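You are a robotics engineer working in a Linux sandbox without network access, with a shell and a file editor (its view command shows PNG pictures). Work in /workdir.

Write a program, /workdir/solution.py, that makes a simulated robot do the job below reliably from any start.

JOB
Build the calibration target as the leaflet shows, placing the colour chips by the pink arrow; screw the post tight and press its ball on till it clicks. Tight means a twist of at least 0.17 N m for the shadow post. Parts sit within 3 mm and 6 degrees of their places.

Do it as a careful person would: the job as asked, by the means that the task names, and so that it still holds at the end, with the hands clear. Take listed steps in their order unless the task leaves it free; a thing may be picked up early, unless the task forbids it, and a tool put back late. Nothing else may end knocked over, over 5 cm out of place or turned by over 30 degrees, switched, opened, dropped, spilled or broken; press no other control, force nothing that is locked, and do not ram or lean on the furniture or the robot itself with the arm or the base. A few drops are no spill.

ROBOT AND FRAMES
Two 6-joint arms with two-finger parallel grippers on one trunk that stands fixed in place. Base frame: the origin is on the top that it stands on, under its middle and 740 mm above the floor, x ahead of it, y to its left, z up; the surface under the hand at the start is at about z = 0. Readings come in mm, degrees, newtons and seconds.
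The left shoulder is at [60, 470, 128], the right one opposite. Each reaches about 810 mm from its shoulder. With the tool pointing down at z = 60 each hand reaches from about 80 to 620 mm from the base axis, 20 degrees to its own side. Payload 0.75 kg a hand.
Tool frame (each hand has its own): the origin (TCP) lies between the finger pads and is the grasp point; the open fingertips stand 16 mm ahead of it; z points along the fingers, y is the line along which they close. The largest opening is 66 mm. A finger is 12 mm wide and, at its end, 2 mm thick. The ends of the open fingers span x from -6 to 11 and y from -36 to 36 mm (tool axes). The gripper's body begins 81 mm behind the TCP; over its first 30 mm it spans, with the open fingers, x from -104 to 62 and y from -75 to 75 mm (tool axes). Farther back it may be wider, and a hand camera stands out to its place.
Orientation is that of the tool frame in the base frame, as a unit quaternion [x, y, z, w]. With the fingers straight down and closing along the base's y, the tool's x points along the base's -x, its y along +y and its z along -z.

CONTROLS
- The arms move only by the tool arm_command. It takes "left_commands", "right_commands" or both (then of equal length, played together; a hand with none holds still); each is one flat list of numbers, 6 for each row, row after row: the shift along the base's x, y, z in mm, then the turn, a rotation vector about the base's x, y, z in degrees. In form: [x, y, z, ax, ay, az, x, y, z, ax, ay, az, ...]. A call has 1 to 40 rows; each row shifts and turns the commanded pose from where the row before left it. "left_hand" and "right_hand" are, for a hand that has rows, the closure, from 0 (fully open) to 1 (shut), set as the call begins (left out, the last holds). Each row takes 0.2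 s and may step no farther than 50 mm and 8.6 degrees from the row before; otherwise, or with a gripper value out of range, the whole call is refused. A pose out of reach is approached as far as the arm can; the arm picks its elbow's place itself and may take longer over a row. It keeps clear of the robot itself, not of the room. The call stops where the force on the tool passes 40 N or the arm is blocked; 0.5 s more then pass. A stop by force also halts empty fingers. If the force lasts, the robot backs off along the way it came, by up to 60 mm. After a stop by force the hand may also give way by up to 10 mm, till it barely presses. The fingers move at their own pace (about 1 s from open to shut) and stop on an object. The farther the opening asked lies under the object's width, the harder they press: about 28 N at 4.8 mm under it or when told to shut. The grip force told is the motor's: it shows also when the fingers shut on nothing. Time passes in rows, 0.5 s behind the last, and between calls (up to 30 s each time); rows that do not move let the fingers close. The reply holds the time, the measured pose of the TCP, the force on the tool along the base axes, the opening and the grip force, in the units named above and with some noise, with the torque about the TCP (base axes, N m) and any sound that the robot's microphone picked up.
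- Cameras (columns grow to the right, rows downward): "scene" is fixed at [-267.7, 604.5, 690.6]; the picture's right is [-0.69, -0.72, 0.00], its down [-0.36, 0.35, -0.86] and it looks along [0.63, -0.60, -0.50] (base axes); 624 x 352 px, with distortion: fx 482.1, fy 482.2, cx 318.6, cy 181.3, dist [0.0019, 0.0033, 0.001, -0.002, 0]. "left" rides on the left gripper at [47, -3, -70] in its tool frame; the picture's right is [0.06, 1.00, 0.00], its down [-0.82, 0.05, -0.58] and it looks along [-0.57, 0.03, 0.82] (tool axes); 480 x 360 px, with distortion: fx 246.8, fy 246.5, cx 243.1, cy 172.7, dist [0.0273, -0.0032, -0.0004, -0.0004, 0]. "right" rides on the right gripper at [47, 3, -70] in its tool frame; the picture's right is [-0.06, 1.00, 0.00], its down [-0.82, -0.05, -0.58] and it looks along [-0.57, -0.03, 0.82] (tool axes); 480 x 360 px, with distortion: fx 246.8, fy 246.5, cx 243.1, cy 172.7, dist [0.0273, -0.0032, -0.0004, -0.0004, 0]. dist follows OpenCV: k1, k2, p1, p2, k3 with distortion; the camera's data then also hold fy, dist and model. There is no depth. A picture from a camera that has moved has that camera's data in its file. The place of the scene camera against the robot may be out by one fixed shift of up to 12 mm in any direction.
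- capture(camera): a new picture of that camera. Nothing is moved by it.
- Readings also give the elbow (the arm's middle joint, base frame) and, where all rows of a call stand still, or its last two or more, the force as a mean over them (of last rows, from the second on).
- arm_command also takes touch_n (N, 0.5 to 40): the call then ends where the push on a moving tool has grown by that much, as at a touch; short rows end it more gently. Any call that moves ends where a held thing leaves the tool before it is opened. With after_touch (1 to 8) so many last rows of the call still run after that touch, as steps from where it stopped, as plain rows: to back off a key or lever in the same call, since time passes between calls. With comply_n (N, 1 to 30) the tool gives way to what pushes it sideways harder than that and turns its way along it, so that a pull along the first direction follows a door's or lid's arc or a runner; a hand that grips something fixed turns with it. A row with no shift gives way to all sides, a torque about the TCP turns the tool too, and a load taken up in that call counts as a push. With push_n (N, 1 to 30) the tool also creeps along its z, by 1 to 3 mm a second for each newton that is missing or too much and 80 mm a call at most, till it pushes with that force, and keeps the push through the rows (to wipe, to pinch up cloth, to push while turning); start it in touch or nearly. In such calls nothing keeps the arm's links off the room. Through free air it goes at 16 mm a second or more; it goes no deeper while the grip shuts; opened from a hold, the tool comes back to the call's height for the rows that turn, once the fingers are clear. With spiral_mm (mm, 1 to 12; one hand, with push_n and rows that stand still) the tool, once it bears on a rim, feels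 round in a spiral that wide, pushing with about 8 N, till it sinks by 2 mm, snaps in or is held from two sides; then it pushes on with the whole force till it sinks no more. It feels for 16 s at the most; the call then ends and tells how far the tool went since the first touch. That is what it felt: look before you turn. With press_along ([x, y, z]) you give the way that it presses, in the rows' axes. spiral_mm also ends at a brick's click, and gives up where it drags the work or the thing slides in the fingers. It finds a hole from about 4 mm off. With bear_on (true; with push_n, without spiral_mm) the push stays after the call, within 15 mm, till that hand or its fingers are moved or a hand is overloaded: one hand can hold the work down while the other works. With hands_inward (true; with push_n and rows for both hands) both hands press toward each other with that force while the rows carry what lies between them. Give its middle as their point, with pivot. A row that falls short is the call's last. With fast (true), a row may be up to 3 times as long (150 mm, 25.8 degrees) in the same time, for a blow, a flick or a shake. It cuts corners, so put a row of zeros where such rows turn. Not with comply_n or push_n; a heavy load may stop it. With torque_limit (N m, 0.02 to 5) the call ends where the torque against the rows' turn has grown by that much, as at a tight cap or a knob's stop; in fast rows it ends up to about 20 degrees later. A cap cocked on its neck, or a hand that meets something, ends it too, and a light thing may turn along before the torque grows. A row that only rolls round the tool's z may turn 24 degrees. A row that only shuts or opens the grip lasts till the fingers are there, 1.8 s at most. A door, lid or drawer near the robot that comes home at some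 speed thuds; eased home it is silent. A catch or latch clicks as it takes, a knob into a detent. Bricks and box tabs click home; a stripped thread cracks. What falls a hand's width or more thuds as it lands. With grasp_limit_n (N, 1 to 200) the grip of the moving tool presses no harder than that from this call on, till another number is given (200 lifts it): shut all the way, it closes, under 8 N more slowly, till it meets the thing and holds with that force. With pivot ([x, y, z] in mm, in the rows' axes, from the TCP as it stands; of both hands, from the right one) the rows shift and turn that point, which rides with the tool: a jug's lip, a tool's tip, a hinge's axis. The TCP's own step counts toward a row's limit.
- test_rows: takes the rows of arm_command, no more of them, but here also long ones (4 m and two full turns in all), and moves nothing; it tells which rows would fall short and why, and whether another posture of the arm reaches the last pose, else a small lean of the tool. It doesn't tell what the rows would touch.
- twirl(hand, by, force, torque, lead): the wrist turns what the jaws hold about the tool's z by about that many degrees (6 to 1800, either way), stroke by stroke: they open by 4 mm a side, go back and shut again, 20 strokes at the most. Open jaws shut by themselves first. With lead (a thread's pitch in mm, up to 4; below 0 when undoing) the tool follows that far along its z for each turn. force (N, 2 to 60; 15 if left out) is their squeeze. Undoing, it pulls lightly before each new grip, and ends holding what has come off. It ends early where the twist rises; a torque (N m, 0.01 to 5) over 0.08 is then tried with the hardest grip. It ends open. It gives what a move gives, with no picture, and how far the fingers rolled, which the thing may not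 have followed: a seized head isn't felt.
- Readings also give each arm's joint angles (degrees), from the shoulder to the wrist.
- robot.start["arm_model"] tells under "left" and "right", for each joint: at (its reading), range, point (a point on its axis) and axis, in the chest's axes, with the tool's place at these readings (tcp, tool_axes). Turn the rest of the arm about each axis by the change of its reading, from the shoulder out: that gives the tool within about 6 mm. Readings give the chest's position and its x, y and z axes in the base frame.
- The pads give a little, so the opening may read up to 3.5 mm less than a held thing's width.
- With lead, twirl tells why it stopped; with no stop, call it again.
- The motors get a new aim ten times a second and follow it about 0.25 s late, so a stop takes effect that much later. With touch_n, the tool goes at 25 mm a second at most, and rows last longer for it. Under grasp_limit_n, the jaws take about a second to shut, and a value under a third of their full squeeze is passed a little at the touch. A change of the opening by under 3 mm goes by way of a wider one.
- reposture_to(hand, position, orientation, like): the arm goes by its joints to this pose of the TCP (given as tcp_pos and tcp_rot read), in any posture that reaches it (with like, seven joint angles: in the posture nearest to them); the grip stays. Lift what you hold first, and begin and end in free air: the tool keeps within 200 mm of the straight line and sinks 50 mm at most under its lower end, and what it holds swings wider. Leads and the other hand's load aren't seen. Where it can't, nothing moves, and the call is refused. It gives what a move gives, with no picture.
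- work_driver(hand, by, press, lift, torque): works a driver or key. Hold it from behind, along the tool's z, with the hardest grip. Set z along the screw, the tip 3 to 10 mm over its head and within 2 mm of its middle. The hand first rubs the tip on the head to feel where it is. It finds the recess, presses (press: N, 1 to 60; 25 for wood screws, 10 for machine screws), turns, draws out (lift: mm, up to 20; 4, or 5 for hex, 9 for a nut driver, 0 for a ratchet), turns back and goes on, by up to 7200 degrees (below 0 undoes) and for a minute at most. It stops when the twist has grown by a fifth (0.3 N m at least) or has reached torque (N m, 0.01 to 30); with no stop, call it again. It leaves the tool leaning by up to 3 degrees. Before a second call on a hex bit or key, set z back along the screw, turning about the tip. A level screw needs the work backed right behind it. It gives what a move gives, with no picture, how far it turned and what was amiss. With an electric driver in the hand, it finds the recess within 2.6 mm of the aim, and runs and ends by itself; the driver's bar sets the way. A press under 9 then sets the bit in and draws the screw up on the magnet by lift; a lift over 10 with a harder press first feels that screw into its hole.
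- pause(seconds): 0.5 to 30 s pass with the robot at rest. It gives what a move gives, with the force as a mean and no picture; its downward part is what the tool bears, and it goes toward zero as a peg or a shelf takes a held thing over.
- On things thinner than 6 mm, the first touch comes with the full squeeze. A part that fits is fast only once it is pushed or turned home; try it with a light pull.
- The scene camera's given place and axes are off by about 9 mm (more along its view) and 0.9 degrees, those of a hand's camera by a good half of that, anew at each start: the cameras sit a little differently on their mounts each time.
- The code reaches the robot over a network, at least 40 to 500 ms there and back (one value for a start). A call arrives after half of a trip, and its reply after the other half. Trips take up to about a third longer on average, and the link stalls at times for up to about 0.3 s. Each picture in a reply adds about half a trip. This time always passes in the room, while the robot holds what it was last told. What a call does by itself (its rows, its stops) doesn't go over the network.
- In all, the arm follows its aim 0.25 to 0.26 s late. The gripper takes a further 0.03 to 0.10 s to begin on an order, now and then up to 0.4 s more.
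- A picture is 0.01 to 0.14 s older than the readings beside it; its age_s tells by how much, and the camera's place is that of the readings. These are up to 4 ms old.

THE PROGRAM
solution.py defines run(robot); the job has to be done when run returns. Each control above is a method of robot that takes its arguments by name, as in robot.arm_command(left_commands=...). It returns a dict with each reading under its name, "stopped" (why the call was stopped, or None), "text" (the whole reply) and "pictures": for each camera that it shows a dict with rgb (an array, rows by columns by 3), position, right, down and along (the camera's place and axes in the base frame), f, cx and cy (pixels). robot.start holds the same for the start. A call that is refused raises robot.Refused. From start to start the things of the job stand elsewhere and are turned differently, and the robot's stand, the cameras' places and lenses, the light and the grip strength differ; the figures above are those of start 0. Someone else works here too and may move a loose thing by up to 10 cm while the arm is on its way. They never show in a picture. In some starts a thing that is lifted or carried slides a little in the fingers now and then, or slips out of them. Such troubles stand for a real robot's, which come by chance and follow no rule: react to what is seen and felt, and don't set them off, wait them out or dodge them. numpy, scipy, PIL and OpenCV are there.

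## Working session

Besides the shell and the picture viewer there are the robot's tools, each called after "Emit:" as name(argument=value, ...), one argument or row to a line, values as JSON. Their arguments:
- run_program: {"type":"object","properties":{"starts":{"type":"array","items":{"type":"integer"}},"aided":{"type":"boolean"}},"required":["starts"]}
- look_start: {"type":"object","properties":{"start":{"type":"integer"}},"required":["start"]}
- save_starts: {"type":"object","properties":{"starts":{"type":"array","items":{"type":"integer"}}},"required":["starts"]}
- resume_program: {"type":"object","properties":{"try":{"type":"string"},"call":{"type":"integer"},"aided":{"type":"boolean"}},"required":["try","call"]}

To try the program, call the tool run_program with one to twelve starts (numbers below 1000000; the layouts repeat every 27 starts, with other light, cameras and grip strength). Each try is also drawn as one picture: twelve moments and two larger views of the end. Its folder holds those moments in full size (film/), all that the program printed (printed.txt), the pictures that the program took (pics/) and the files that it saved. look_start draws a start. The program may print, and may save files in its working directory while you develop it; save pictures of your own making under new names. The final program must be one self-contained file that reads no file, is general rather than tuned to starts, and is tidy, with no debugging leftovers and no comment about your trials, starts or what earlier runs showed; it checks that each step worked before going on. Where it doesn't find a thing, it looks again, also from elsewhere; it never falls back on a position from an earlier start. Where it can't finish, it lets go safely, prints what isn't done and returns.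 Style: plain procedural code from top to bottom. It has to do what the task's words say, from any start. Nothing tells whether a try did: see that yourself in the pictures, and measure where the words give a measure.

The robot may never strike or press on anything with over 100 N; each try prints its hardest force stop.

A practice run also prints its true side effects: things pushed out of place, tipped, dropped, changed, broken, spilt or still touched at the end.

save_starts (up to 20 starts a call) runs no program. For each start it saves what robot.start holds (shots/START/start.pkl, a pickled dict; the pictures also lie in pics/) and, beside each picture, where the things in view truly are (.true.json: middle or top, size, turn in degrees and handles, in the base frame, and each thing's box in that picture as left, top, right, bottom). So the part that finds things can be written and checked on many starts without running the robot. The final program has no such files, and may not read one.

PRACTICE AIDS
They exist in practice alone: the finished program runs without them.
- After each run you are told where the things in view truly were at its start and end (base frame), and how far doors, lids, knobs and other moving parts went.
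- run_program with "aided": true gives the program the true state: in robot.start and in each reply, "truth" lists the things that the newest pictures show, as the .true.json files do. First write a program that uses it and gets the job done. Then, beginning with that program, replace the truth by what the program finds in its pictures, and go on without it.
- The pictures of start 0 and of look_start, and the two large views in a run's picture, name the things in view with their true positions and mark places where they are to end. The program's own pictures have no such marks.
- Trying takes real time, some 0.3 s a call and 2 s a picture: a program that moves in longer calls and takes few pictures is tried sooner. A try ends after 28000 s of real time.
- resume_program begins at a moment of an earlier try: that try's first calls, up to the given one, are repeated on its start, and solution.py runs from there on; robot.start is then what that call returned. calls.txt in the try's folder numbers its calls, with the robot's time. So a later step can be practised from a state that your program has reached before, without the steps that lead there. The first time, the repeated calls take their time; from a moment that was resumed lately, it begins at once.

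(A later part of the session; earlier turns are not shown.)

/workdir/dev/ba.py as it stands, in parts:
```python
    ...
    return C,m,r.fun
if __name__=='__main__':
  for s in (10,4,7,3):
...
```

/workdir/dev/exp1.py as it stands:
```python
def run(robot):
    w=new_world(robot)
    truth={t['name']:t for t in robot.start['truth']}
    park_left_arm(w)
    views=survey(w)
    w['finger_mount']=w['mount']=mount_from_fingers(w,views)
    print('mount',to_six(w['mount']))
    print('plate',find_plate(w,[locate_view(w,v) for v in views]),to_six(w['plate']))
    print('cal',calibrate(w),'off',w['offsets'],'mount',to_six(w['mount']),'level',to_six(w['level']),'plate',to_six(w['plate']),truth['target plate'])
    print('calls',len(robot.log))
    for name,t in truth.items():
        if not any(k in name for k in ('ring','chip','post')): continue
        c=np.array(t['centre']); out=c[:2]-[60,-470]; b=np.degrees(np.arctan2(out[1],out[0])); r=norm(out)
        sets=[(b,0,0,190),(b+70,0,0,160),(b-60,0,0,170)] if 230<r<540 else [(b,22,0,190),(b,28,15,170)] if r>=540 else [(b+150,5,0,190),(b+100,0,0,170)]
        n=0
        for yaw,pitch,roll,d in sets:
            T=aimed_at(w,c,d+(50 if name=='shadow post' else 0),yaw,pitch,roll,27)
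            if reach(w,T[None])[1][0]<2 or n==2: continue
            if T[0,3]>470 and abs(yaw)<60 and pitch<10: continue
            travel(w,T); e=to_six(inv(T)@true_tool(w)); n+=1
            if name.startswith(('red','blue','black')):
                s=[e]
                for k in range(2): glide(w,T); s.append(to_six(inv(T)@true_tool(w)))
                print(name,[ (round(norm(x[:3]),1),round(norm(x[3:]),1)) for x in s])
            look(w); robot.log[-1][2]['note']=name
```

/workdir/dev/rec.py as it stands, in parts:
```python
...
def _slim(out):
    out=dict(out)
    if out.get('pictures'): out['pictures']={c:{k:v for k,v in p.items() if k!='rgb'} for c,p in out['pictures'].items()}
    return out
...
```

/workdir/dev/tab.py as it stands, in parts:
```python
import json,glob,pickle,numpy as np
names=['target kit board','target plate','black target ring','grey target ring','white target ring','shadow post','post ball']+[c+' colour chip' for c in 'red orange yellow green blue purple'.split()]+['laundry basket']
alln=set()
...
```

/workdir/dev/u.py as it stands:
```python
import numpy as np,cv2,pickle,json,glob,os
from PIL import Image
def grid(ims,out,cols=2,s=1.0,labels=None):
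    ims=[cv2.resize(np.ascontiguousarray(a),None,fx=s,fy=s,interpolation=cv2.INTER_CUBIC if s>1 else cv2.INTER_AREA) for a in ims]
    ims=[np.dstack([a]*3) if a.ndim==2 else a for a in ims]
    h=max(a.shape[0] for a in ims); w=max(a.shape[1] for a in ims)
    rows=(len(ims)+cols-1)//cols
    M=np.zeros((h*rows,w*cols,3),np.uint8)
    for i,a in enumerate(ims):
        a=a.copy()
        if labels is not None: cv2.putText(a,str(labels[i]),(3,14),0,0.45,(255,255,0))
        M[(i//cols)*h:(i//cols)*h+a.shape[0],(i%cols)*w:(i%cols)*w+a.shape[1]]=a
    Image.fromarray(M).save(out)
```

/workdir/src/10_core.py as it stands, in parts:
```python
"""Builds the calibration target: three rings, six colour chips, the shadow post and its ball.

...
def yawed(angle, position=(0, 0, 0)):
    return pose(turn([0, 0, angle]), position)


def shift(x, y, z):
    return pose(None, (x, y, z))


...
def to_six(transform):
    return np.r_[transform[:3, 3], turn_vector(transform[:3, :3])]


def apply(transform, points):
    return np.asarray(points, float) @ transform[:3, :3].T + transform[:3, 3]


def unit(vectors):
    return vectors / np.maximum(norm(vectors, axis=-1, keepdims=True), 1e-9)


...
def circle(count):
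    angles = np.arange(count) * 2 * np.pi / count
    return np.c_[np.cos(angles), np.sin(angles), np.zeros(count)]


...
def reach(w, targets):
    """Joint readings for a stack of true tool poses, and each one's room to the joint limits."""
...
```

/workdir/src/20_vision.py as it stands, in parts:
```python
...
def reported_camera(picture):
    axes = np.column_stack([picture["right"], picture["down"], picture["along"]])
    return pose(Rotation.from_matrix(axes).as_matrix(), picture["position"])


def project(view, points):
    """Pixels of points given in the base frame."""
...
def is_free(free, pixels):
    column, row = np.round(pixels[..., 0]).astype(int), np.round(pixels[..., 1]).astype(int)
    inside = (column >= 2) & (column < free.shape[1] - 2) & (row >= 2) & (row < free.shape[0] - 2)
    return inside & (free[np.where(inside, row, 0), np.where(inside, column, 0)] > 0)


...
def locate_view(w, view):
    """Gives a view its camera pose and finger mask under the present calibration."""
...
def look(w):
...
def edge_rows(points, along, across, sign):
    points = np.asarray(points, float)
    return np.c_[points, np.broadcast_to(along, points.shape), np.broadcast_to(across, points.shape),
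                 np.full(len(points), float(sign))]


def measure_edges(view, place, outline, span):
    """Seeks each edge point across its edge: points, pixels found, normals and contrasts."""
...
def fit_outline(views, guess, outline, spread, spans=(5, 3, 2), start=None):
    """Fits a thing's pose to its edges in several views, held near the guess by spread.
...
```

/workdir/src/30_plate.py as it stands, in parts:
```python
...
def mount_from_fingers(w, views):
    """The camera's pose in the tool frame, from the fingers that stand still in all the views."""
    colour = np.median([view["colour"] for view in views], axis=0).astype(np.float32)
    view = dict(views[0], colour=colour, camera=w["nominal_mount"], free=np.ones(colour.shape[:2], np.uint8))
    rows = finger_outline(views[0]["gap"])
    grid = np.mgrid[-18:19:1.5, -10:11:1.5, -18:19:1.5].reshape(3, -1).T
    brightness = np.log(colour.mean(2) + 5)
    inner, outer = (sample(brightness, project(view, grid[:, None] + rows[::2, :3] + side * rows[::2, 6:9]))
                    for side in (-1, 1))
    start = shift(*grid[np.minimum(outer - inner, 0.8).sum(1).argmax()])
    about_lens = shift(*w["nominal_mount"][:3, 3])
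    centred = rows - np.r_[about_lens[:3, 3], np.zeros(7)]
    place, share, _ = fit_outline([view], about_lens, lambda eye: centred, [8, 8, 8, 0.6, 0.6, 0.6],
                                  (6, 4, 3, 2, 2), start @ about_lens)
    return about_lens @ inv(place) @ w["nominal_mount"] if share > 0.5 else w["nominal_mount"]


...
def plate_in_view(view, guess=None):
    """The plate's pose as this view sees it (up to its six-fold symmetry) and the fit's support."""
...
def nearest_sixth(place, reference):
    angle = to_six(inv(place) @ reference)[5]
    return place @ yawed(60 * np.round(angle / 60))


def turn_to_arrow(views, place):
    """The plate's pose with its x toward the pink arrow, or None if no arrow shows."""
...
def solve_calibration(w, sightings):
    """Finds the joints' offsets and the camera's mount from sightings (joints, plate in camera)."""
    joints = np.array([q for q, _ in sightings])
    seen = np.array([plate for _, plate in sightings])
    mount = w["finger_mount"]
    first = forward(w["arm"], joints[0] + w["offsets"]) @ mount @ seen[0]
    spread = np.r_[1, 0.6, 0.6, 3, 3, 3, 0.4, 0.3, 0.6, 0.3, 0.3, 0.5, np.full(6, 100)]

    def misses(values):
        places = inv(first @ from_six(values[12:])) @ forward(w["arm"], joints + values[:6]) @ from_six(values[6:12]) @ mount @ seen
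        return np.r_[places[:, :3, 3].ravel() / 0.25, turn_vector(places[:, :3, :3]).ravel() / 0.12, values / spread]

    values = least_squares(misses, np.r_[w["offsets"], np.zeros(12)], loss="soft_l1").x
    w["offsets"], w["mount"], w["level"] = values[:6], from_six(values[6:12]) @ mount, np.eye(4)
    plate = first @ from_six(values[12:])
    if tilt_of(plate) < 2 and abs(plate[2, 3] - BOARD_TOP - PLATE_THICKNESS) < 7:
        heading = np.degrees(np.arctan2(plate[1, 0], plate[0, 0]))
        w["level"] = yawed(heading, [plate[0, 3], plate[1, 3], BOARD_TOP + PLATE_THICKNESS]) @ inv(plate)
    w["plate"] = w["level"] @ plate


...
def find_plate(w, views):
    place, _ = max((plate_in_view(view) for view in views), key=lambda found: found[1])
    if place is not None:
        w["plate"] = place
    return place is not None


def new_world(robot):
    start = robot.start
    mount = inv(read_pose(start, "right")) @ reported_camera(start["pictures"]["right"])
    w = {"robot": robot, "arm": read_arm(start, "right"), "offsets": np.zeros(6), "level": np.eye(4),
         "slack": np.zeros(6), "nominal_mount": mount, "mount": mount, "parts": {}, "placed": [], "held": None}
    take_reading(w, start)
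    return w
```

```bash
cd /workdir && cat > dev/m2.py <<'EOF'
import pickle,numpy as np,sys
np.set_printoptions(precision=2,suppress=True,linewidth=200)
L,N=pickle.load(open(sys.argv[1]+'/log.pkl','rb'))
prev=None; J=[0,1,3,4,5,6]
for i,k,d in N[int(sys.argv[2]):int(sys.argv[3])]:
    r=L[i][2]; q=np.array(r['right_joint angles'])[J]
    print(i,d['tag'][:6].ljust(6),'defl',d['cmd']-q,'ik-q',d['q']-q,'q',q,r['right_tcp_pos'],r['right_tcp_rot'])
EOF
python3 dev/m2.py runs/008_start13 0 56
```

```text
3 first  defl [ 0.46 -0.28 -0.05 -0.18 -0.12 -0.27] ik-q [ 0.06 -0.06  0.05 -0.06  0.   -0.02] q [38.7 -1.6 97.7  0.2 84.4 19.4] [330.8, -251.9, 198.1] [-0.168, 0.986, -0.001, -0.004]
4 big    defl [ 0.6  -0.32 -1.28 -0.16  0.14  0.97] ik-q [-0.01 -0.04  0.06 -0.07 -0.01  0.09] q [42.4 12.9 95.8  0.2 72.8 42. ] [358.1, -197.3, 111.4] [-0.002, 1.0, -0.008, -0.01]
5 creep  defl [ 0.6  -0.42 -1.18 -0.16  0.24  0.77] ik-q [-0.05 -0.04  0.09  0.02 -0.02 -0.06] q [42.4 13.  95.7  0.2 72.7 42.2] [358.6, -196.8, 111.0] [-0.001, 1.0, -0.007, -0.01]
6 creep  defl [ 0.6  -0.42 -1.18 -0.16  0.24  0.77] ik-q [-0.03 -0.   -0.01  0.02  0.03 -0.04] q [42.4 13.  95.7  0.2 72.7 42.2] [358.7, -196.5, 111.2] [-0.001, 1.0, -0.007, -0.01]
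7 creep  defl [ 0.6  -0.42 -1.08 -0.16  0.24  0.77] ik-q [ 0.02 -0.01  0.06 -0.06 -0.01  0.04] q [42.4 13.  95.6  0.2 72.7 42.2] [358.9, -196.2, 111.4] [-0.001, 1.0, -0.007, -0.009]
8 creep  defl [ 0.6  -0.52 -0.98 -0.16  0.24  0.77] ik-q [ 0.   -0.05  0.08  0.03 -0.06 -0.01] q [42.4 13.1 95.5  0.2 72.7 42.2] [359.2, -195.7, 111.4] [-0.001, 1.0, -0.006, -0.009]
9 ramp   defl [ 0.25 -0.47 -0.83  0.19  0.09  0.32] ik-q [-0.02 -0.01 -0.06  0.05  0.11 -0.07] q [42.9 13.2 95.5  0.  73.  42.8] [356.6, -194.3, 111.1] [-0.001, 1.0, -0.01, -0.011]
10 ramp   defl [ 0.4  -0.32 -0.68  0.04  0.24  0.47] ik-q [ 0.02 -0.01  0.02  0.02 -0.04  0.11] q [42.9 13.2 95.5  0.3 73.  42.8] [355.9, -193.4, 110.7] [0.001, 1.0, -0.008, -0.012]
11 ramp   defl [ 0.35 -0.27 -0.53 -0.01  0.49  0.42] ik-q [ 0.01 -0.06  0.06 -0.01 -0.02  0.05] q [43.1 13.3 95.5  0.5 72.9 43. ] [354.6, -191.9, 110.2] [0.001, 1.0, -0.007, -0.013]
12 ramp   defl [ 0.2  -0.32 -0.38  0.14  0.34  0.27] ik-q [-0.05  0.02 -0.01  0.07  0.04 -0.04] q [43.4 13.5 95.5  0.5 73.2 43.3] [352.6, -191.2, 108.6] [0.001, 1.0, -0.01, -0.017]
13 ramp   defl [ 0.15 -0.27 -0.23  0.29  0.29  0.22] ik-q [-0.06 -0.01  0.06  0.07  0.02 -0.04] q [43.6 13.6 95.5  0.5 73.4 43.5] [350.9, -190.9, 107.8] [0.001, 1.0, -0.012, -0.019]
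14 ramp   defl [ 0.2  -0.42 -0.08  0.04  0.14  0.27] ik-q [-0.08 -0.05  0.14  0.08 -0.05 -0.07] q [43.7 13.9 95.5  0.9 73.7 43.6] [348.6, -190.4, 105.6] [0.002, 1.0, -0.013, -0.025]
15 ramp   defl [ 0.35 -0.47 -0.03  0.19  0.09  0.42] ik-q [ 0.05 -0.06  0.02 -0.01 -0.02  0.08] q [43.7 14.1 95.6  0.9 73.9 43.6] [347.6, -190.5, 104.4] [0.002, 1.0, -0.016, -0.027]
16 ramp   defl [ 0.1  -0.42  0.12  0.34  0.14  0.27] ik-q [-0.1  -0.11  0.15  0.09 -0.05 -0.11] q [44.1 14.2 95.6  0.9 74.  43.9] [345.5, -189.7, 103.5] [0.001, 0.999, -0.017, -0.029]
17 ramp   defl [ 0.25 -0.47 -0.03  0.09  0.09  0.42] ik-q [-0.04 -0.07  0.    0.03  0.01  0.07] q [44.1 14.4 95.9  1.3 74.2 43.9] [343.1, -189.8, 101.2] [0.003, 0.999, -0.019, -0.035]
18 ramp   defl [ 0.3  -0.32 -0.08  0.24  0.14  0.37] ik-q [ 0.    0.07 -0.03  0.03  0.08  0.01] q [44.2 14.4 96.1  1.3 74.3 44.1] [341.3, -190.2, 99.5] [0.003, 0.999, -0.022, -0.038]
19 ramp   defl [ 0.15 -0.47 -0.23  0.09 -0.21  0.22] ik-q [ 0.01  0.07  0.01  0.02 -0.01 -0.09] q [44.2 14.4 96.1  1.3 74.5 44.1] [340.8, -190.6, 99.3] [0.002, 0.999, -0.023, -0.039]
20 ramp   defl [ 0.   -0.62 -0.38 -0.06 -0.16  0.07] ik-q [-0.    0.04  0.07  0.03  0.01  0.01] q [44.2 14.4 96.1  1.3 74.3 44.1] [341.1, -190.4, 99.2] [0.003, 0.999, -0.022, -0.038]
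21 ramp   defl [-0.15 -0.77 -0.53 -0.01 -0.01 -0.08] ik-q [ 0.03  0.04  0.11 -0.1  -0.06  0.02] q [44.2 14.4 96.1  1.1 74.  44.1] [342.5, -190.3, 98.9] [0.002, 0.999, -0.022, -0.034]
22 ramp   defl [-0.3  -0.92 -0.68  0.14 -0.16 -0.23] ik-q [ 0.02 -0.01  0.14  0.02 -0.04 -0.04] q [44.2 14.4 96.1  0.8 74.  44.1] [342.8, -190.9, 99.1] [0.001, 0.999, -0.023, -0.033]
23 ramp   defl [-0.45 -1.07 -0.83 -0.01 -0.11 -0.38] ik-q [ 0.02  0.01  0.09 -0.06 -0.06 -0.02] q [44.2 14.4 96.1  0.8 73.8 44.1] [343.7, -190.4, 99.1] [0.001, 0.999, -0.022, -0.031]
24 ramp   defl [-0.4  -1.22 -0.68 -0.06 -0.16 -0.33] ik-q [-0.   -0.    0.09  0.03  0.03 -0.04] q [44.  14.4 95.8  0.7 73.7 43.9] [346.0, -190.4, 100.6] [0.001, 0.999, -0.02, -0.029]
25 ramp   defl [-0.35 -1.37 -0.83 -0.21 -0.11 -0.18] ik-q [-0.    0.03  0.08 -0.07 -0.02 -0.03] q [43.8 14.4 95.8  0.7 73.5 43.6] [347.9, -191.0, 100.4] [0.0, 0.999, -0.019, -0.027]
26 ramp   defl [-0.4  -1.52 -0.78 -0.06  0.14 -0.33] ik-q [-0.03 -0.05  0.1   0.07 -0.02  0.01] q [43.7 14.4 95.6  0.4 73.1 43.6] [350.6, -190.4, 101.7] [0.001, 1.0, -0.016, -0.022]
27 ramp   defl [-0.35 -1.67 -0.63 -0.21 -0.21 -0.28] ik-q [-0.06 -0.01  0.01 -0.02  0.04  0.02] q [43.5 14.4 95.3  0.4 73.3 43.4] [352.7, -191.0, 103.3] [0.001, 1.0, -0.016, -0.021]
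28 ramp   defl [-0.4  -1.72 -0.78 -0.06 -0.06 -0.43] ik-q [-0.   -0.01 -0.05  0.03  0.08  0.04] q [43.4 14.3 95.3  0.1 73.  43.4] [354.4, -191.0, 104.2] [0.001, 1.0, -0.015, -0.017]
29 ramp   defl [-0.55 -1.67 -0.83  0.09 -0.11 -0.58] ik-q [ 0.05 -0.06  0.1  -0.08 -0.03  0.12] q [43.4 14.1 95.2 -0.2 72.9 43.4] [355.5, -191.3, 105.7] [0.0, 1.0, -0.015, -0.012]
30 ramp   defl [-0.3  -1.72 -0.68  0.04 -0.16 -0.43] ik-q [ 0.01 -0.05  0.13  0.02 -0.05 -0.02] q [43.  14.  94.9 -0.3 72.8 43.1] [359.0, -192.3, 107.7] [0.0, 1.0, -0.012, -0.009]
31 ramp   defl [-0.25 -1.77 -0.83 -0.01 -0.11 -0.28] ik-q [-0.09 -0.09  0.12  0.04 -0.11 -0.12] q [42.8 13.9 94.9 -0.4 72.6 42.8] [361.4, -193.4, 108.7] [-0.001, 1.0, -0.01, -0.006]
32 ramp   defl [-0.4  -1.82 -0.68  0.14 -0.26 -0.43] ik-q [-0.04 -0.03  0.05  0.02 -0.04  0.03] q [42.8 13.8 94.6 -0.7 72.6 42.8] [363.1, -192.8, 110.8] [-0.001, 1.0, -0.01, -0.002]
33 creep  defl [-0.2  -1.72 -0.58  0.04 -0.16 -0.23] ik-q [-0.05 -0.01  0.1   0.09  0.03 -0.14] q [42.6 13.7 94.5 -0.6 72.5 42.6] [364.0, -193.2, 111.6] [-0.002, 1.0, -0.008, -0.002]
34 rand   defl [-0.01 -1.62 -0.02  0.09  0.04  0.31] ik-q [ 0.03 -0.04  0.13 -0.06  0.05  0.07] q [42.6 13.4 94.9 -0.5 71.5 42.6] [364.7, -192.0, 111.9] [-0.001, 1.0, -0.003, 0.004]
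35 creep  defl [-0.01 -1.62 -0.12  0.09  0.04  0.21] ik-q [ 0.03 -0.07  0.06 -0.06  0.04 -0.03] q [42.6 13.4 95.  -0.5 71.5 42.7] [364.6, -192.1, 111.9] [-0.001, 1.0, -0.003, 0.004]
36 rand   defl [ 0.31 -1.67 -1.22 -0.04  0.2  -0.38] ik-q [ 0.03 -0.01  0.05  0.01 -0.1  -0.06] q [43.7 12.4 94.2 -1.3 71.4 39.8] [364.6, -184.5, 122.9] [-0.038, 0.999, 0.004, 0.021]
37 creep  defl [ 0.21 -1.57 -1.12  0.06  0.3  -0.38] ik-q [-0.07  0.03  0.07  0.03  0.05 -0.03] q [43.8 12.3 94.1 -1.4 71.3 39.8] [364.9, -184.5, 123.7] [-0.038, 0.999, 0.004, 0.022]
38 rand   defl [ 0.1  -2.   -0.69 -0.11 -0.16 -0.07] ik-q [-0.07 -0.06  0.03  0.02  0.07 -0.04] q [43.8 12.1 93.3 -1.5 71.6 39.7] [367.4, -182.7, 130.2] [-0.039, 0.999, 0.008, 0.028]
39 creep  defl [ 0.1  -1.9  -0.49 -0.11 -0.26 -0.07] ik-q [-0.08 -0.01  0.12  0.03 -0.04 -0.16] q [43.8 12.  93.1 -1.5 71.7 39.7] [367.8, -182.3, 131.1] [-0.04, 0.999, 0.009, 0.029]
40 rand   defl [ 0.04 -1.21 -0.82  0.16  0.19 -0.02] ik-q [-0.05 -0.03  0.12  0.05 -0.1  -0.11] q [43.8 12.  93.1 -1.6 71.7 39.7] [368.0, -182.2, 131.3] [-0.04, 0.999, 0.009, 0.03]
41 creep  defl [ 0.04 -1.21 -0.62  0.06 -0.41 -0.02] ik-q [-0.02 -0.02  0.03  0.01 -0.01  0.  ] q [43.8 12.  92.9 -1.5 72.3 39.7] [367.0, -182.6, 132.6] [-0.039, 0.999, 0.007, 0.027]
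42 rand   defl [-0.28 -1.5  -1.21  0.09 -0.02 -0.34] ik-q [-0.03 -0.09  0.14  0.03 -0.11 -0.09] q [43.  10.9 92.8 -1.2 70.4 39.7] [375.2, -181.6, 141.7] [-0.032, 0.998, 0.027, 0.046]
43 creep  defl [-0.28 -1.4  -1.21 -0.01  0.08 -0.24] ik-q [-0.02 -0.01  0.02  0.01  0.06  0.11] q [43.  10.8 92.8 -1.1 70.3 39.6] [375.2, -181.1, 142.5] [-0.031, 0.998, 0.028, 0.046]
44 rand   defl [-0.   -1.29 -1.03  0.07  0.01  0.06] ik-q [-0.07 -0.08  0.08  0.01 -0.05 -0.15] q [43.  10.8 92.8 -1.5 70.3 39.7] [376.4, -182.3, 142.7] [-0.033, 0.998, 0.026, 0.049]
45 creep  defl [-0.   -1.29 -0.93  0.07  0.01  0.06] ik-q [-0.07 -0.06  0.1   0.01  0.01 -0.15] q [43.  10.8 92.7 -1.5 70.3 39.7] [376.5, -182.2, 143.0] [-0.033, 0.998, 0.026, 0.049]
46 rand   defl [ 0.54 -1.52 -0.27  0.04  0.21  0.09] ik-q [-0.01 -0.08  0.08  0.06 -0.04 -0.1 ] q [43.2 10.4 92.8 -0.8 70.5 39.8] [372.8, -179.7, 145.6] [-0.032, 0.998, 0.032, 0.046]
47 creep  defl [ 0.54 -1.42 -0.37 -0.06  0.21  0.09] ik-q [ 0.   -0.04  0.05 -0.04 -0.06 -0.08] q [43.2 10.3 92.9 -0.7 70.5 39.8] [372.5, -179.8, 145.6] [-0.032, 0.998, 0.032, 0.046]
48 rand   defl [ 0.13 -0.28 -0.27  0.21  0.34 -0.62] ik-q [ 0.02 -0.01 -0.    0.05  0.06  0.  ] q [45.8 12.1 95.5  1.  70.9 38.7] [344.9, -171.8, 118.7] [-0.059, 0.998, 0.015, 0.004]
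49 creep  defl [ 0.03 -0.28 -0.47  0.11  0.44 -0.62] ik-q [-0.03 -0.12  0.19 -0.05 -0.13  0.04] q [45.9 12.1 95.7  1.1 70.8 38.7] [344.0, -172.3, 117.5] [-0.059, 0.998, 0.015, 0.004]
50 rand   defl [ 0.02 -0.19 -1.5   0.    0.59  0.42] ik-q [-0.04 -0.01  0.03 -0.01  0.02  0.04] q [45.9 13.  94.8  1.8 71.3 38.7] [344.3, -168.5, 115.6] [-0.057, 0.998, 0.016, -0.004]
51 creep  defl [ 0.02 -0.29 -1.4   0.    0.59  0.32] ik-q [-0.03 -0.09  0.06 -0.01  0.07 -0.05] q [45.9 13.1 94.7  1.8 71.3 38.8] [344.4, -168.3, 115.8] [-0.057, 0.998, 0.016, -0.004]
52 rand   defl [-0.31 -0.61 -0.79  0.17 -0.16  0.18] ik-q [-0.01 -0.05  0.04 -0.1  -0.06  0.08] q [45.9 13.2 93.5  2.5 71.8 39.1] [346.2, -163.3, 121.0] [-0.052, 0.998, 0.024, -0.003]
53 creep  defl [-0.31 -0.61 -0.79  0.17  0.14  0.18] ik-q [-0.03 -0.1   0.06 -0.08 -0.06  0.05] q [45.9 13.2 93.5  2.5 71.5 39.1] [346.9, -162.7, 121.3] [-0.052, 0.998, 0.026, -0.001]
54 rand   defl [-0.4  -0.44 -0.11  0.02  0.03  0.26] ik-q [-0.04 -0.02  0.04 -0.02  0.04 -0.01] q [45.6 15.4 94.8  3.6 68.3 39.1] [348.5, -159.2, 98.5] [-0.045, 0.998, 0.03, -0.01]
55 creep  defl [-0.3  -0.44 -0.11  0.02  0.13  0.26] ik-q [ 0.02  0.06  0.02 -0.02  0.1   0.07] q [45.5 15.4 94.8  3.6 68.2 39.1] [348.9, -159.2, 98.1] [-0.044, 0.999, 0.03, -0.01]
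56 rand   defl [ 0.21 -1.46 -0.07 -0.06  0.04  0.36] ik-q [ 0.02 -0.05 -0.05 -0.09  0.04  0.09] q [46.5 15.5 97.5  1.7 67.3 40.4] [340.5, -166.6, 85.0] [-0.047, 0.999, 0.008, -0.01]
57 creep  defl [ 0.21 -1.36 -0.17  0.04  0.14  0.36] ik-q [-0.01  0.    0.    0.01  0.04  0.05] q [46.5 15.4 97.6  1.6 67.2 40.4] [340.4, -167.1, 84.6] [-0.047, 0.999, 0.008, -0.01]
58 dither defl [ 0.06 -0.96 -0.49  0.11 -0.14 -0.13] ik-q [ 0.03 -0.01  0.13  0.04 -0.07 -0.02] q [46.7 17.  98.1  0.9 67.1 39.8] [337.8, -170.5, 70.2] [-0.057, 0.998, -0.008, -0.019]
```

```bash
cd /workdir && cat > dev/v1.py <<'EOF'
import sys; sys.path.insert(0,'dev')
from u import *
d=sys.argv[1]; fs=sorted(glob.glob(d+'/pics/*_right.png'))
a,b=int(sys.argv[2]),int(sys.argv[3]); fs=fs[a:b]
grid([np.array(Image.open(f).convert('RGB')) for f in fs],'dev/a.png',int(sys.argv[4]) if len(sys.argv)>4 else 4,float(sys.argv[5]) if len(sys.argv)>5 else 1.0,[os.path.basename(f)[:3] for f in fs])
EOF
python3 dev/v1.py runs/006_start12 1 13 4 1; ls runs/006_start12/pics/*_right.png | wc -l
```

```text
37
```

View /workdir/dev/a.png

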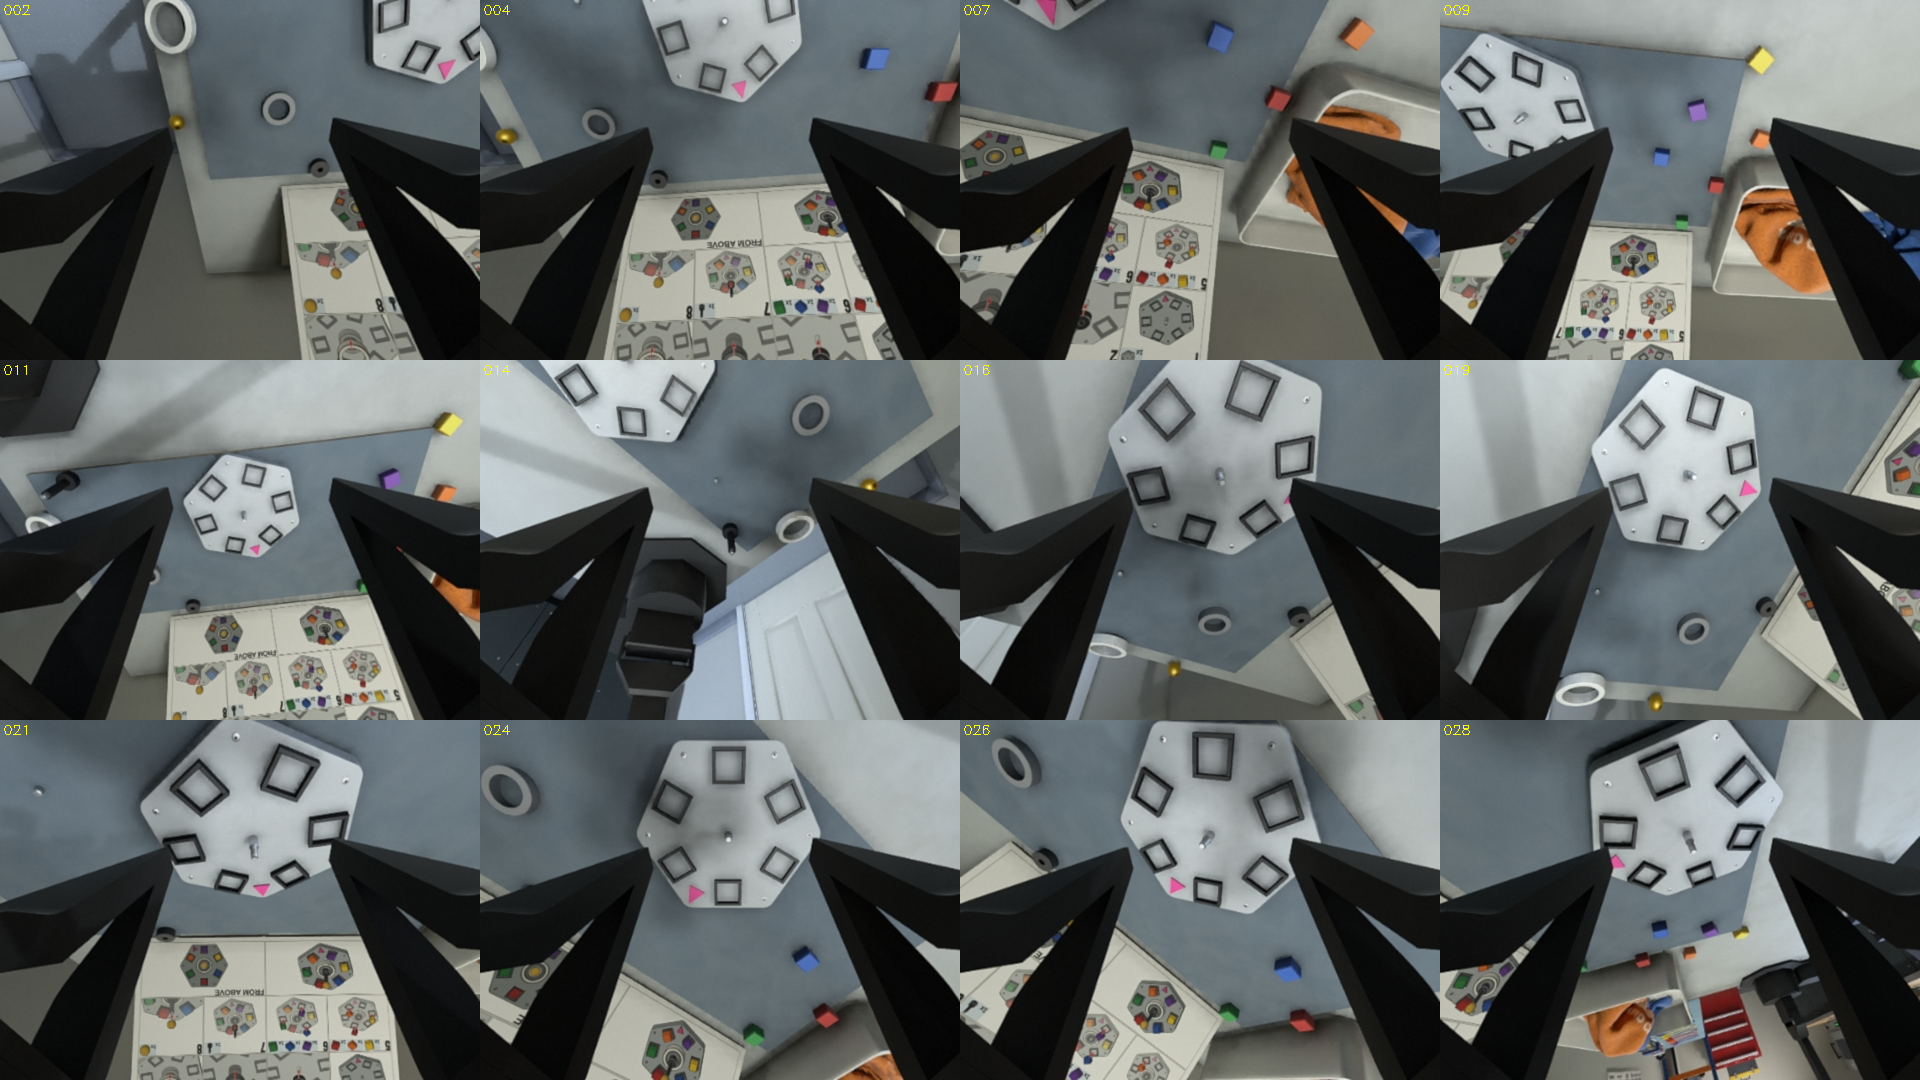

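```bash
cd /workdir && cat > dev/v2.py <<'EOF'
import sys; sys.path.insert(0,'dev')
from u import *
d=sys.argv[1]; fs=sorted(glob.glob(d+'/pics/*_right.png'))
a,b=int(sys.argv[2]),int(sys.argv[3]); fs=fs[a:b]
grid([np.array(Image.open(f).convert('RGB'))[70:210,170:320] for f in fs],'dev/a.png',8,1.6,[os.path.basename(f)[:3] for f in fs])
EOF
python3 dev/v2.py runs/006_start12 13 45
```

```text
(no output)
```

View /workdir/dev/a.png

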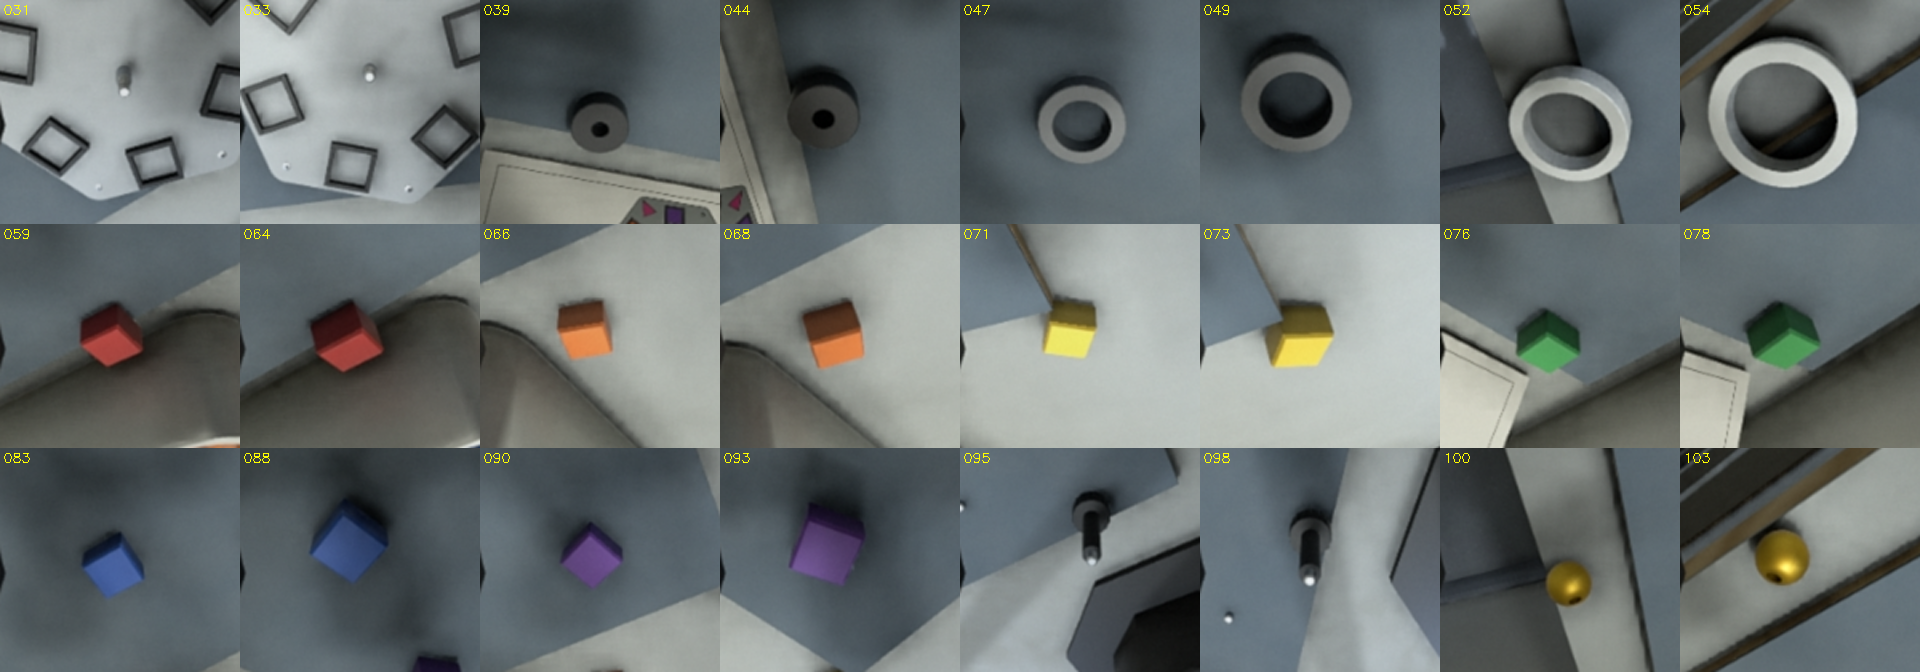

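```bash
cd /workdir && cat > dev/off.py <<'EOF'
import sys,glob,json,pickle,os,re
sys.path.insert(0,'/workdir/dev')
from u import grid
from PIL import Image
for _f in sorted(glob.glob('/workdir/src/[0-8]*.py')): exec(compile(open(_f).read(),_f,'exec'))
np.set_printoptions(precision=2,suppress=True,linewidth=200,legacy='1.25')
def note(*a,**k): pass
def load_pic(f):
    p=json.load(open(f[:-4]+'.json')); p['rgb']=np.array(Image.open(f).convert('RGB')); return p
class Fake:
    def __init__(s,start): s.start=start; s.pic=None
    def capture(s,camera): return {'pictures':{'right':s.pic}}
def truth_of(s):
    T={}
    for f in glob.glob(f'/workdir/shots/{s%27}/pics/*.true.json'):
        for t in json.load(open(f))['things']: T[t['name']]=t
    return T
def world006(d):
    s=int(d.split('start')[-1]); start=pickle.load(open(f'/workdir/shots/{s}/start.pkl','rb'))
    r=Fake(start); w=new_world(r); views=[]
    for f in sorted(glob.glob(d+'/pics/*_right.png'))[1:]:
        r.pic=load_pic(f)
        tool=reported_camera(r.pic)@inv(w['nominal_mount']); w['joints']=reach(dict(w,offsets=np.zeros(6),level=np.eye(4)),tool[None])[0][0]
        v=look(w); v['rgb']=r.pic['rgb']; v['name']=os.path.basename(f)[:3]; views.append(v)
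    w['finger_mount']=w['mount']=mount_from_fingers(w,views[:6])
    find_plate(w,[locate_view(w,v) for v in views[:6]])
    S=[]
    for v in views[6:14]:
        place,_=plate_in_view(locate_view(w,v),w['plate'])
        if place is not None:
            S.append((v['joints'],inv(v['camera'])@nearest_sixth(place,w['plate']))); solve_calibration(w,S)
    views=[locate_view(w,v) for v in views]
    w['plate']=turn_to_arrow(views[6:14],w['plate'])
    T=truth_of(s); c=np.array(T['target plate']['centre'],float)
    return w,views,T
def draw(view,place,outline,img=None,s=4,half=40,centre=None):
    rows=outline(apply(inv(place),view['camera'][:3,3])); px=project(view,apply(place,rows[:,:3]))
    c=np.round(project(view,place[:3,3] if centre is None else centre)).astype(int)
    im=np.pad(view['rgb'] if img is None else img,((200,200),(200,200),(0,0)))
    c=np.clip(c,-100,[560,440])
    crop=cv2.resize(im[c[1]-half+200:c[1]+half+200,c[0]-half+200:c[0]+half+200],None,fx=s,fy=s,interpolation=cv2.INTER_CUBIC)
    for p,ok in zip(px,is_free(view['free'],px)):
        q=((p-c+half+0.5)*s-0.5); cv2.circle(crop,(int(round(q[0])),int(round(q[1]))),1,(255,0,0) if ok else (0,0,255),-1)
    return crop
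EOF
cat > dev/g1.py <<'EOF'
from off import *
W={}
for s in (5,12,13,14,18,22):
    w,views,T=world006(f'/workdir/runs/006_start{s}'); w['robot']=None
    W[s]=(w,views,T); print(s,to_six(w['plate']),T['target plate']['centre'],len(views))
pickle.dump(W,open('/tmp/W.pkl','wb'))
EOF
cd dev && python3 g1.py
```

```text
5 [ 367.89 -181.71   26.     -0.     -0.   -149.36] [360.0, -187.0, 30.0] 36
12 [ 306.53 -223.15   26.      0.      0.     10.84] [297.0, -222.0, 30.0] 36
13 [ 392.43 -193.93   26.     -0.      0.     75.58] [394.0, -194.0, 30.0] 36
14 [ 192.16 -247.77   21.78    1.73   -4.49  -37.16] [180.0, -245.0, 26.0] 36
18 [ 360.7  -195.69   26.      0.      0.   -151.26] [355.0, -188.0, 30.0] 36
22 [ 214.9  -204.5    24.03   -8.67   -0.92  167.49] [209.0, -203.0, 28.0] 36
```

```bash
cd /workdir/dev && cat > g2.py <<'EOF'
from off import *
W=pickle.load(open('/tmp/W.pkl','rb'))
ims=[];lab=[]
for s,name in ((12,'blue colour chip'),(13,'purple colour chip'),(18,'yellow colour chip'),(22,'purple colour chip'),(5,'shadow post'),(14,'shadow post'),(14,'post ball'),(5,'black target ring'),(13,'grey target ring'),(18,'black target ring'),(13,'white target ring'),(22,'post ball')):
    w,views,T=W[s]; c=np.array(T[name]['centre'],float)+np.r_[w['plate'][:2,3]-T['target plate']['centre'][:2],0]
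    vs=[v for v in views if is_free(v['free'],project(v,c))]
    vs.sort(key=lambda v:norm(v['camera'][:3,3]-c))
    for v in vs[:2]:
        ims.append(draw(v,shift(*c),lambda e:edge_rows([[0,0,0]],[1,0,0],[0,1,0],0),s=4,half=40)); lab.append(f"{s} {name[:10]} {v['name']}")
grid(ims,'a.png',6,1,lab)
EOF
python3 g2.py
```

```text
(no output)
```

View /workdir/dev/a.png

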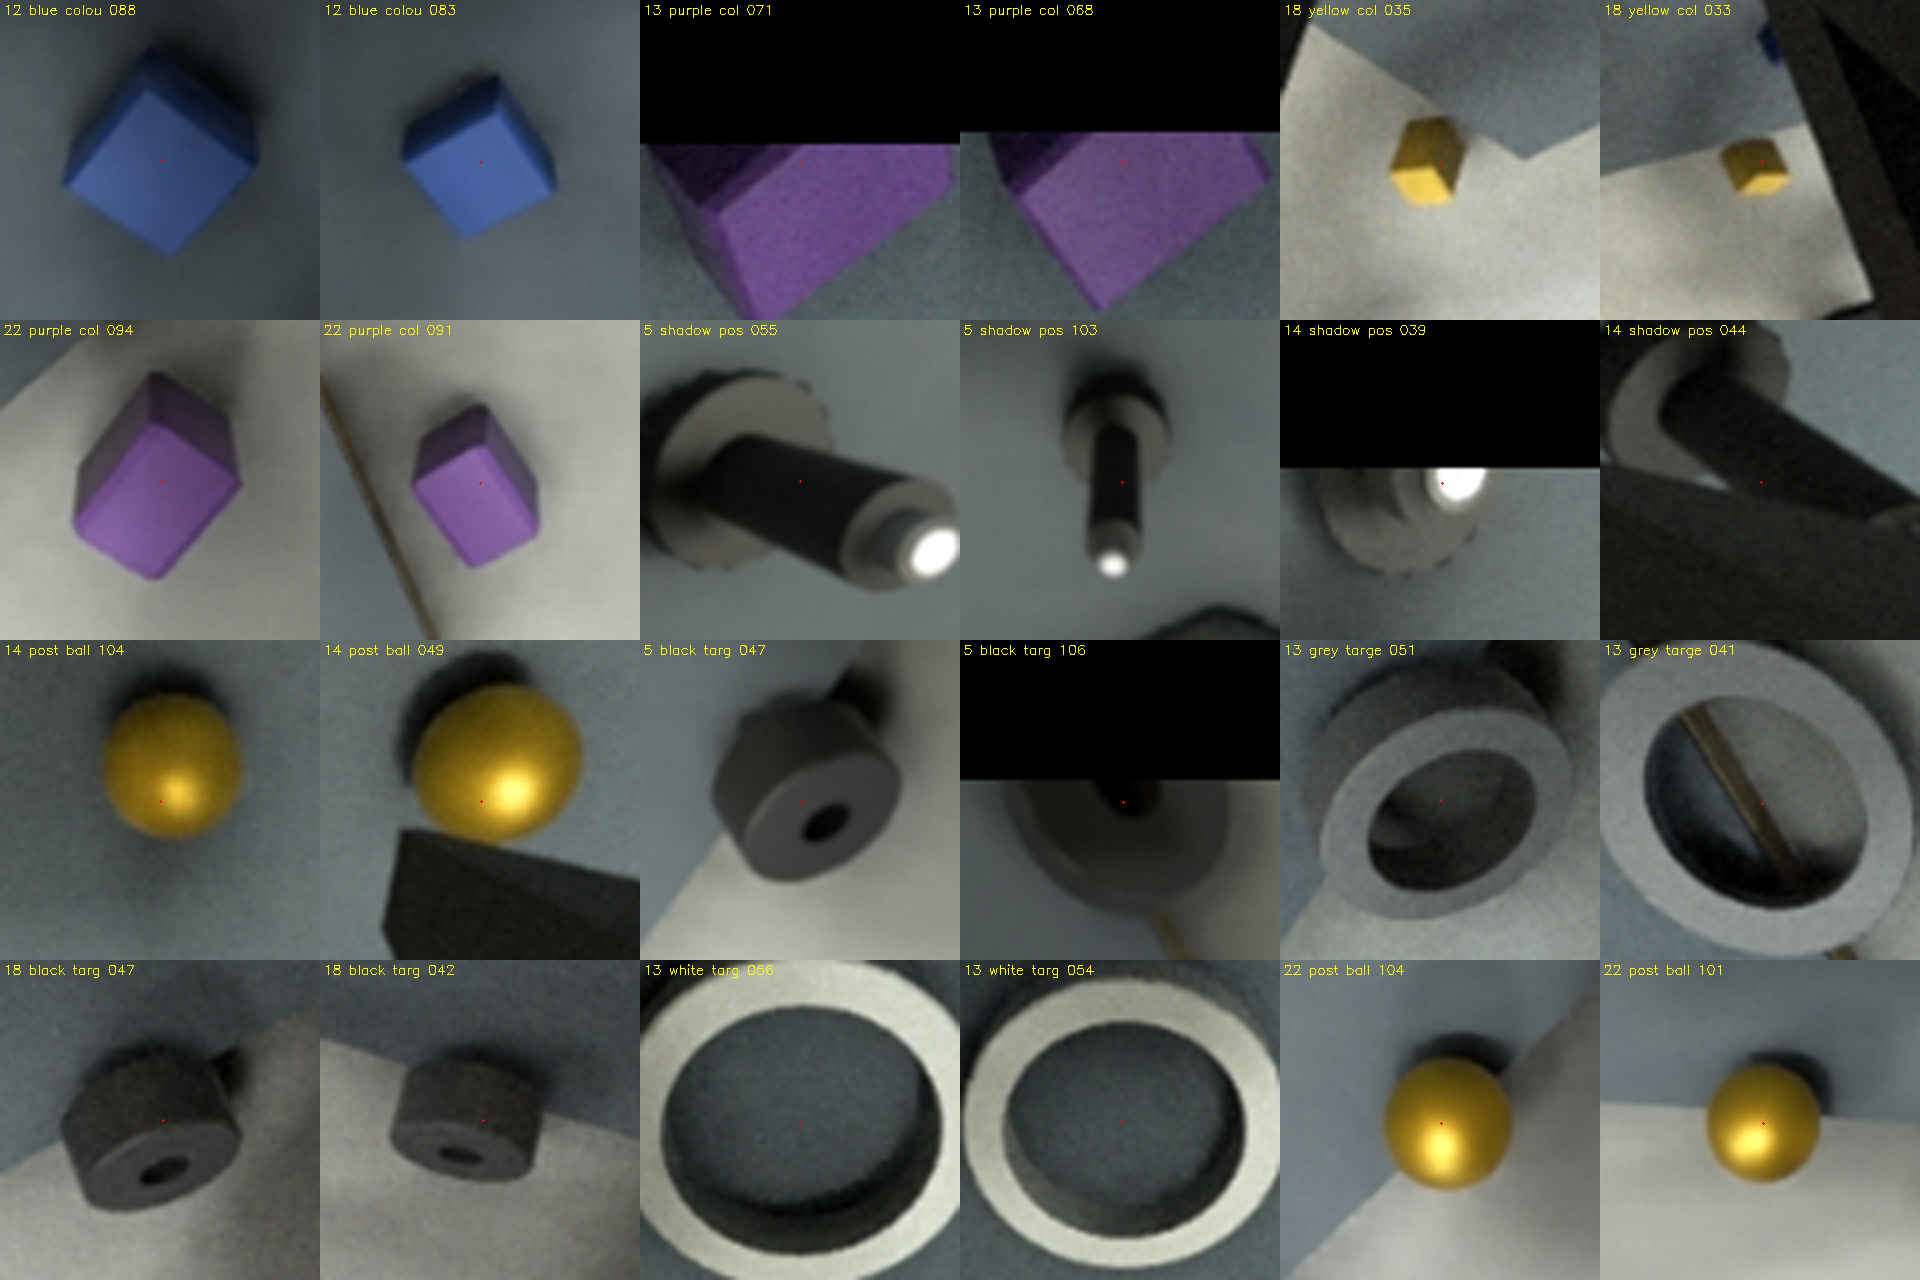

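```bash
cd /workdir/dev && cat > g3.py <<'EOF'
from off import *
W=pickle.load(open('/tmp/W.pkl','rb'))
UP=np.array([0,0,1.0])
def rim(eye,radius,z,count=28,near=None,sign=0):
    out=circle(count); p=out*radius+[0,0,z]
    rows=edge_rows(p,np.cross(UP,out),out,sign)
    if near is None: return rows
    return rows[(unit(eye-p)*out).sum(1)*near>0.25]
def flanks(eye,radius,z0,z1,count,sign=0):
    b=np.arctan2(eye[1],eye[0]); d=np.hypot(eye[0],eye[1])
    if d<2*radius: return np.zeros((0,10))
    rows=[]
    for a in (b+np.arccos(radius/d),b-np.arccos(radius/d)):
        out=np.array([np.cos(a),np.sin(a),0]); rows.append(edge_rows(out*radius+np.outer(np.linspace(z0,z1,count),UP),UP,out,sign))
    return np.vstack(rows)
def fitcircle(views,place,r,z,near=None,span=3):
    # radius and height of one circle about a fixed axis
    x=np.array([r,z],float)
    for sp in (span,2,1.5,1.5):
        F=[measure_edges(v,place,lambda e:rim(e,x[0],x[1],40,near),sp) for v in views]
        def res(y):
            o=[]
            for v,(p,px,n,c) in zip(views,F):
                q=np.c_[unit(p[:,:2])*y[0],np.full(len(p),y[1])]
                o.append(((project(v,apply(place,q))-px)*n).sum(1)*np.clip((c-0.02)/0.06,0,1))
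            return np.concatenate(o+[(y-x)*0.05])
        x=least_squares(res,x,loss='cauchy',f_scale=0.4).x
    return x
def near_views(w,views,c,far=230):
    return [v for v in views if is_free(v['free'],project(v,c)) and norm(v['camera'][:3,3]-c)<far and 25<project(v,c)[1]]
if __name__=='__main__':
  ims=[]
  for name,R,r in (('black target ring',14,4.3),('grey target ring',21.5,14.5),('white target ring',29,22)):
    for s,(w,views,T) in W.items():
        t=T[name]
        if t['tilt']: continue
        c=np.array(t['centre'],float); a=np.radians(to_six(w['plate'])[5])
        o=np.array([60,-470.]); pa=np.array(T['target plate']['centre'][:2])-o; pb=w['plate'][:2,3]-o
        ang=np.degrees(np.arctan2(pb[1],pb[0])-np.arctan2(pa[1],pa[0])); c=apply(yawed(ang,[60,-470,0]),c-[60,-470,0])
        vs=near_views(w,views,c)
        ol=lambda e:np.vstack([rim(e,R,6.5),rim(e,r,6.5)])
        place,share,n=fit_outline(vs,shift(*c),ol,[5,5,3,1,1,1],(6,4,3,2,2))
        print(name,s,len(vs),to_six(place)[:5],round(share,2),'out',fitcircle(vs,place,R,6.5),'in',fitcircle(vs,place,r,6.5),'bot',fitcircle(vs,place,R,-6.5,1))
        ims.append(draw(vs[0],place,ol,s=3,half=50))
  grid(ims,'a.png',6)
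EOF
python3 g3.py
```

```text
black target ring 12 2 [ 499.41 -351.08   16.32   -0.04    0.07] 0.19 out [12.99  7.31] in [5.08 8.82] bot [11.96 -6.21]
black target ring 13 2 [ 133.58 -171.33    5.36   -0.82   -0.3 ] 0.87 out [13.7   6.61] in [4.22 6.59] bot [13.88 -6.07]
black target ring 14 4 [ 475.05 -162.24   16.76   -0.15   -0.15] 0.17 out [14.31  5.67] in [4.67 8.39] bot [15.35 -3.48]
grey target ring 5 2 [ 109.15 -326.05    5.19    0.03    0.03] 0.19 out [20.61  4.24] in [15.5   4.93] bot [25.25  1.04]
grey target ring 12 3 [ 405.14 -407.27   15.24   -0.22    0.26] 0.35 out [21.38  6.37] in [14.64  6.83] bot [20.57 -6.23]
grey target ring 14 3 [ 494.42 -317.99   14.58    0.05    0.08] 0.23 out [20.61  7.02] in [14.66  6.03] bot [24.98  6.66]
grey target ring 18 2 [ 304.49 -514.     16.49   -0.76    0.59] 0.84 out [21.32  6.43] in [14.34  6.73] bot [21.12 -7.23]
grey target ring 22 3 [ 373.57 -395.58   14.2    -0.49    0.65] 0.9 out [21.41  6.37] in [14.36  6.74] bot [20.8  -7.04]
white target ring 5 3 [ 473.43 -382.83   16.66   -0.02   -0.04] 0.21 out [28.77 10.22] in [22.71  6.  ] bot [28.71 -8.39]
white target ring 13 2 [ 450.61 -412.6    15.57   -0.38    0.43] 0.95 out [28.98  6.41] in [21.84  6.69] bot [29.66 -3.08]
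white target ring 14 3 [ 403.25 -426.46   16.04   -0.53   -0.09] 0.27 out [29.17  5.87] in [21.79  7.8 ] bot [33.67  8.05]
white target ring 18 3 [ 274.1  -352.66   16.13   -0.42   -0.04] 0.91 out [28.98  6.43] in [21.77  6.93] bot [28.01 -7.97]
white target ring 22 3 [ 479.27 -437.56   13.65   -0.33    0.53] 0.91 out [29.    6.36] in [21.8   6.78] bot [29.45 -3.71]
```

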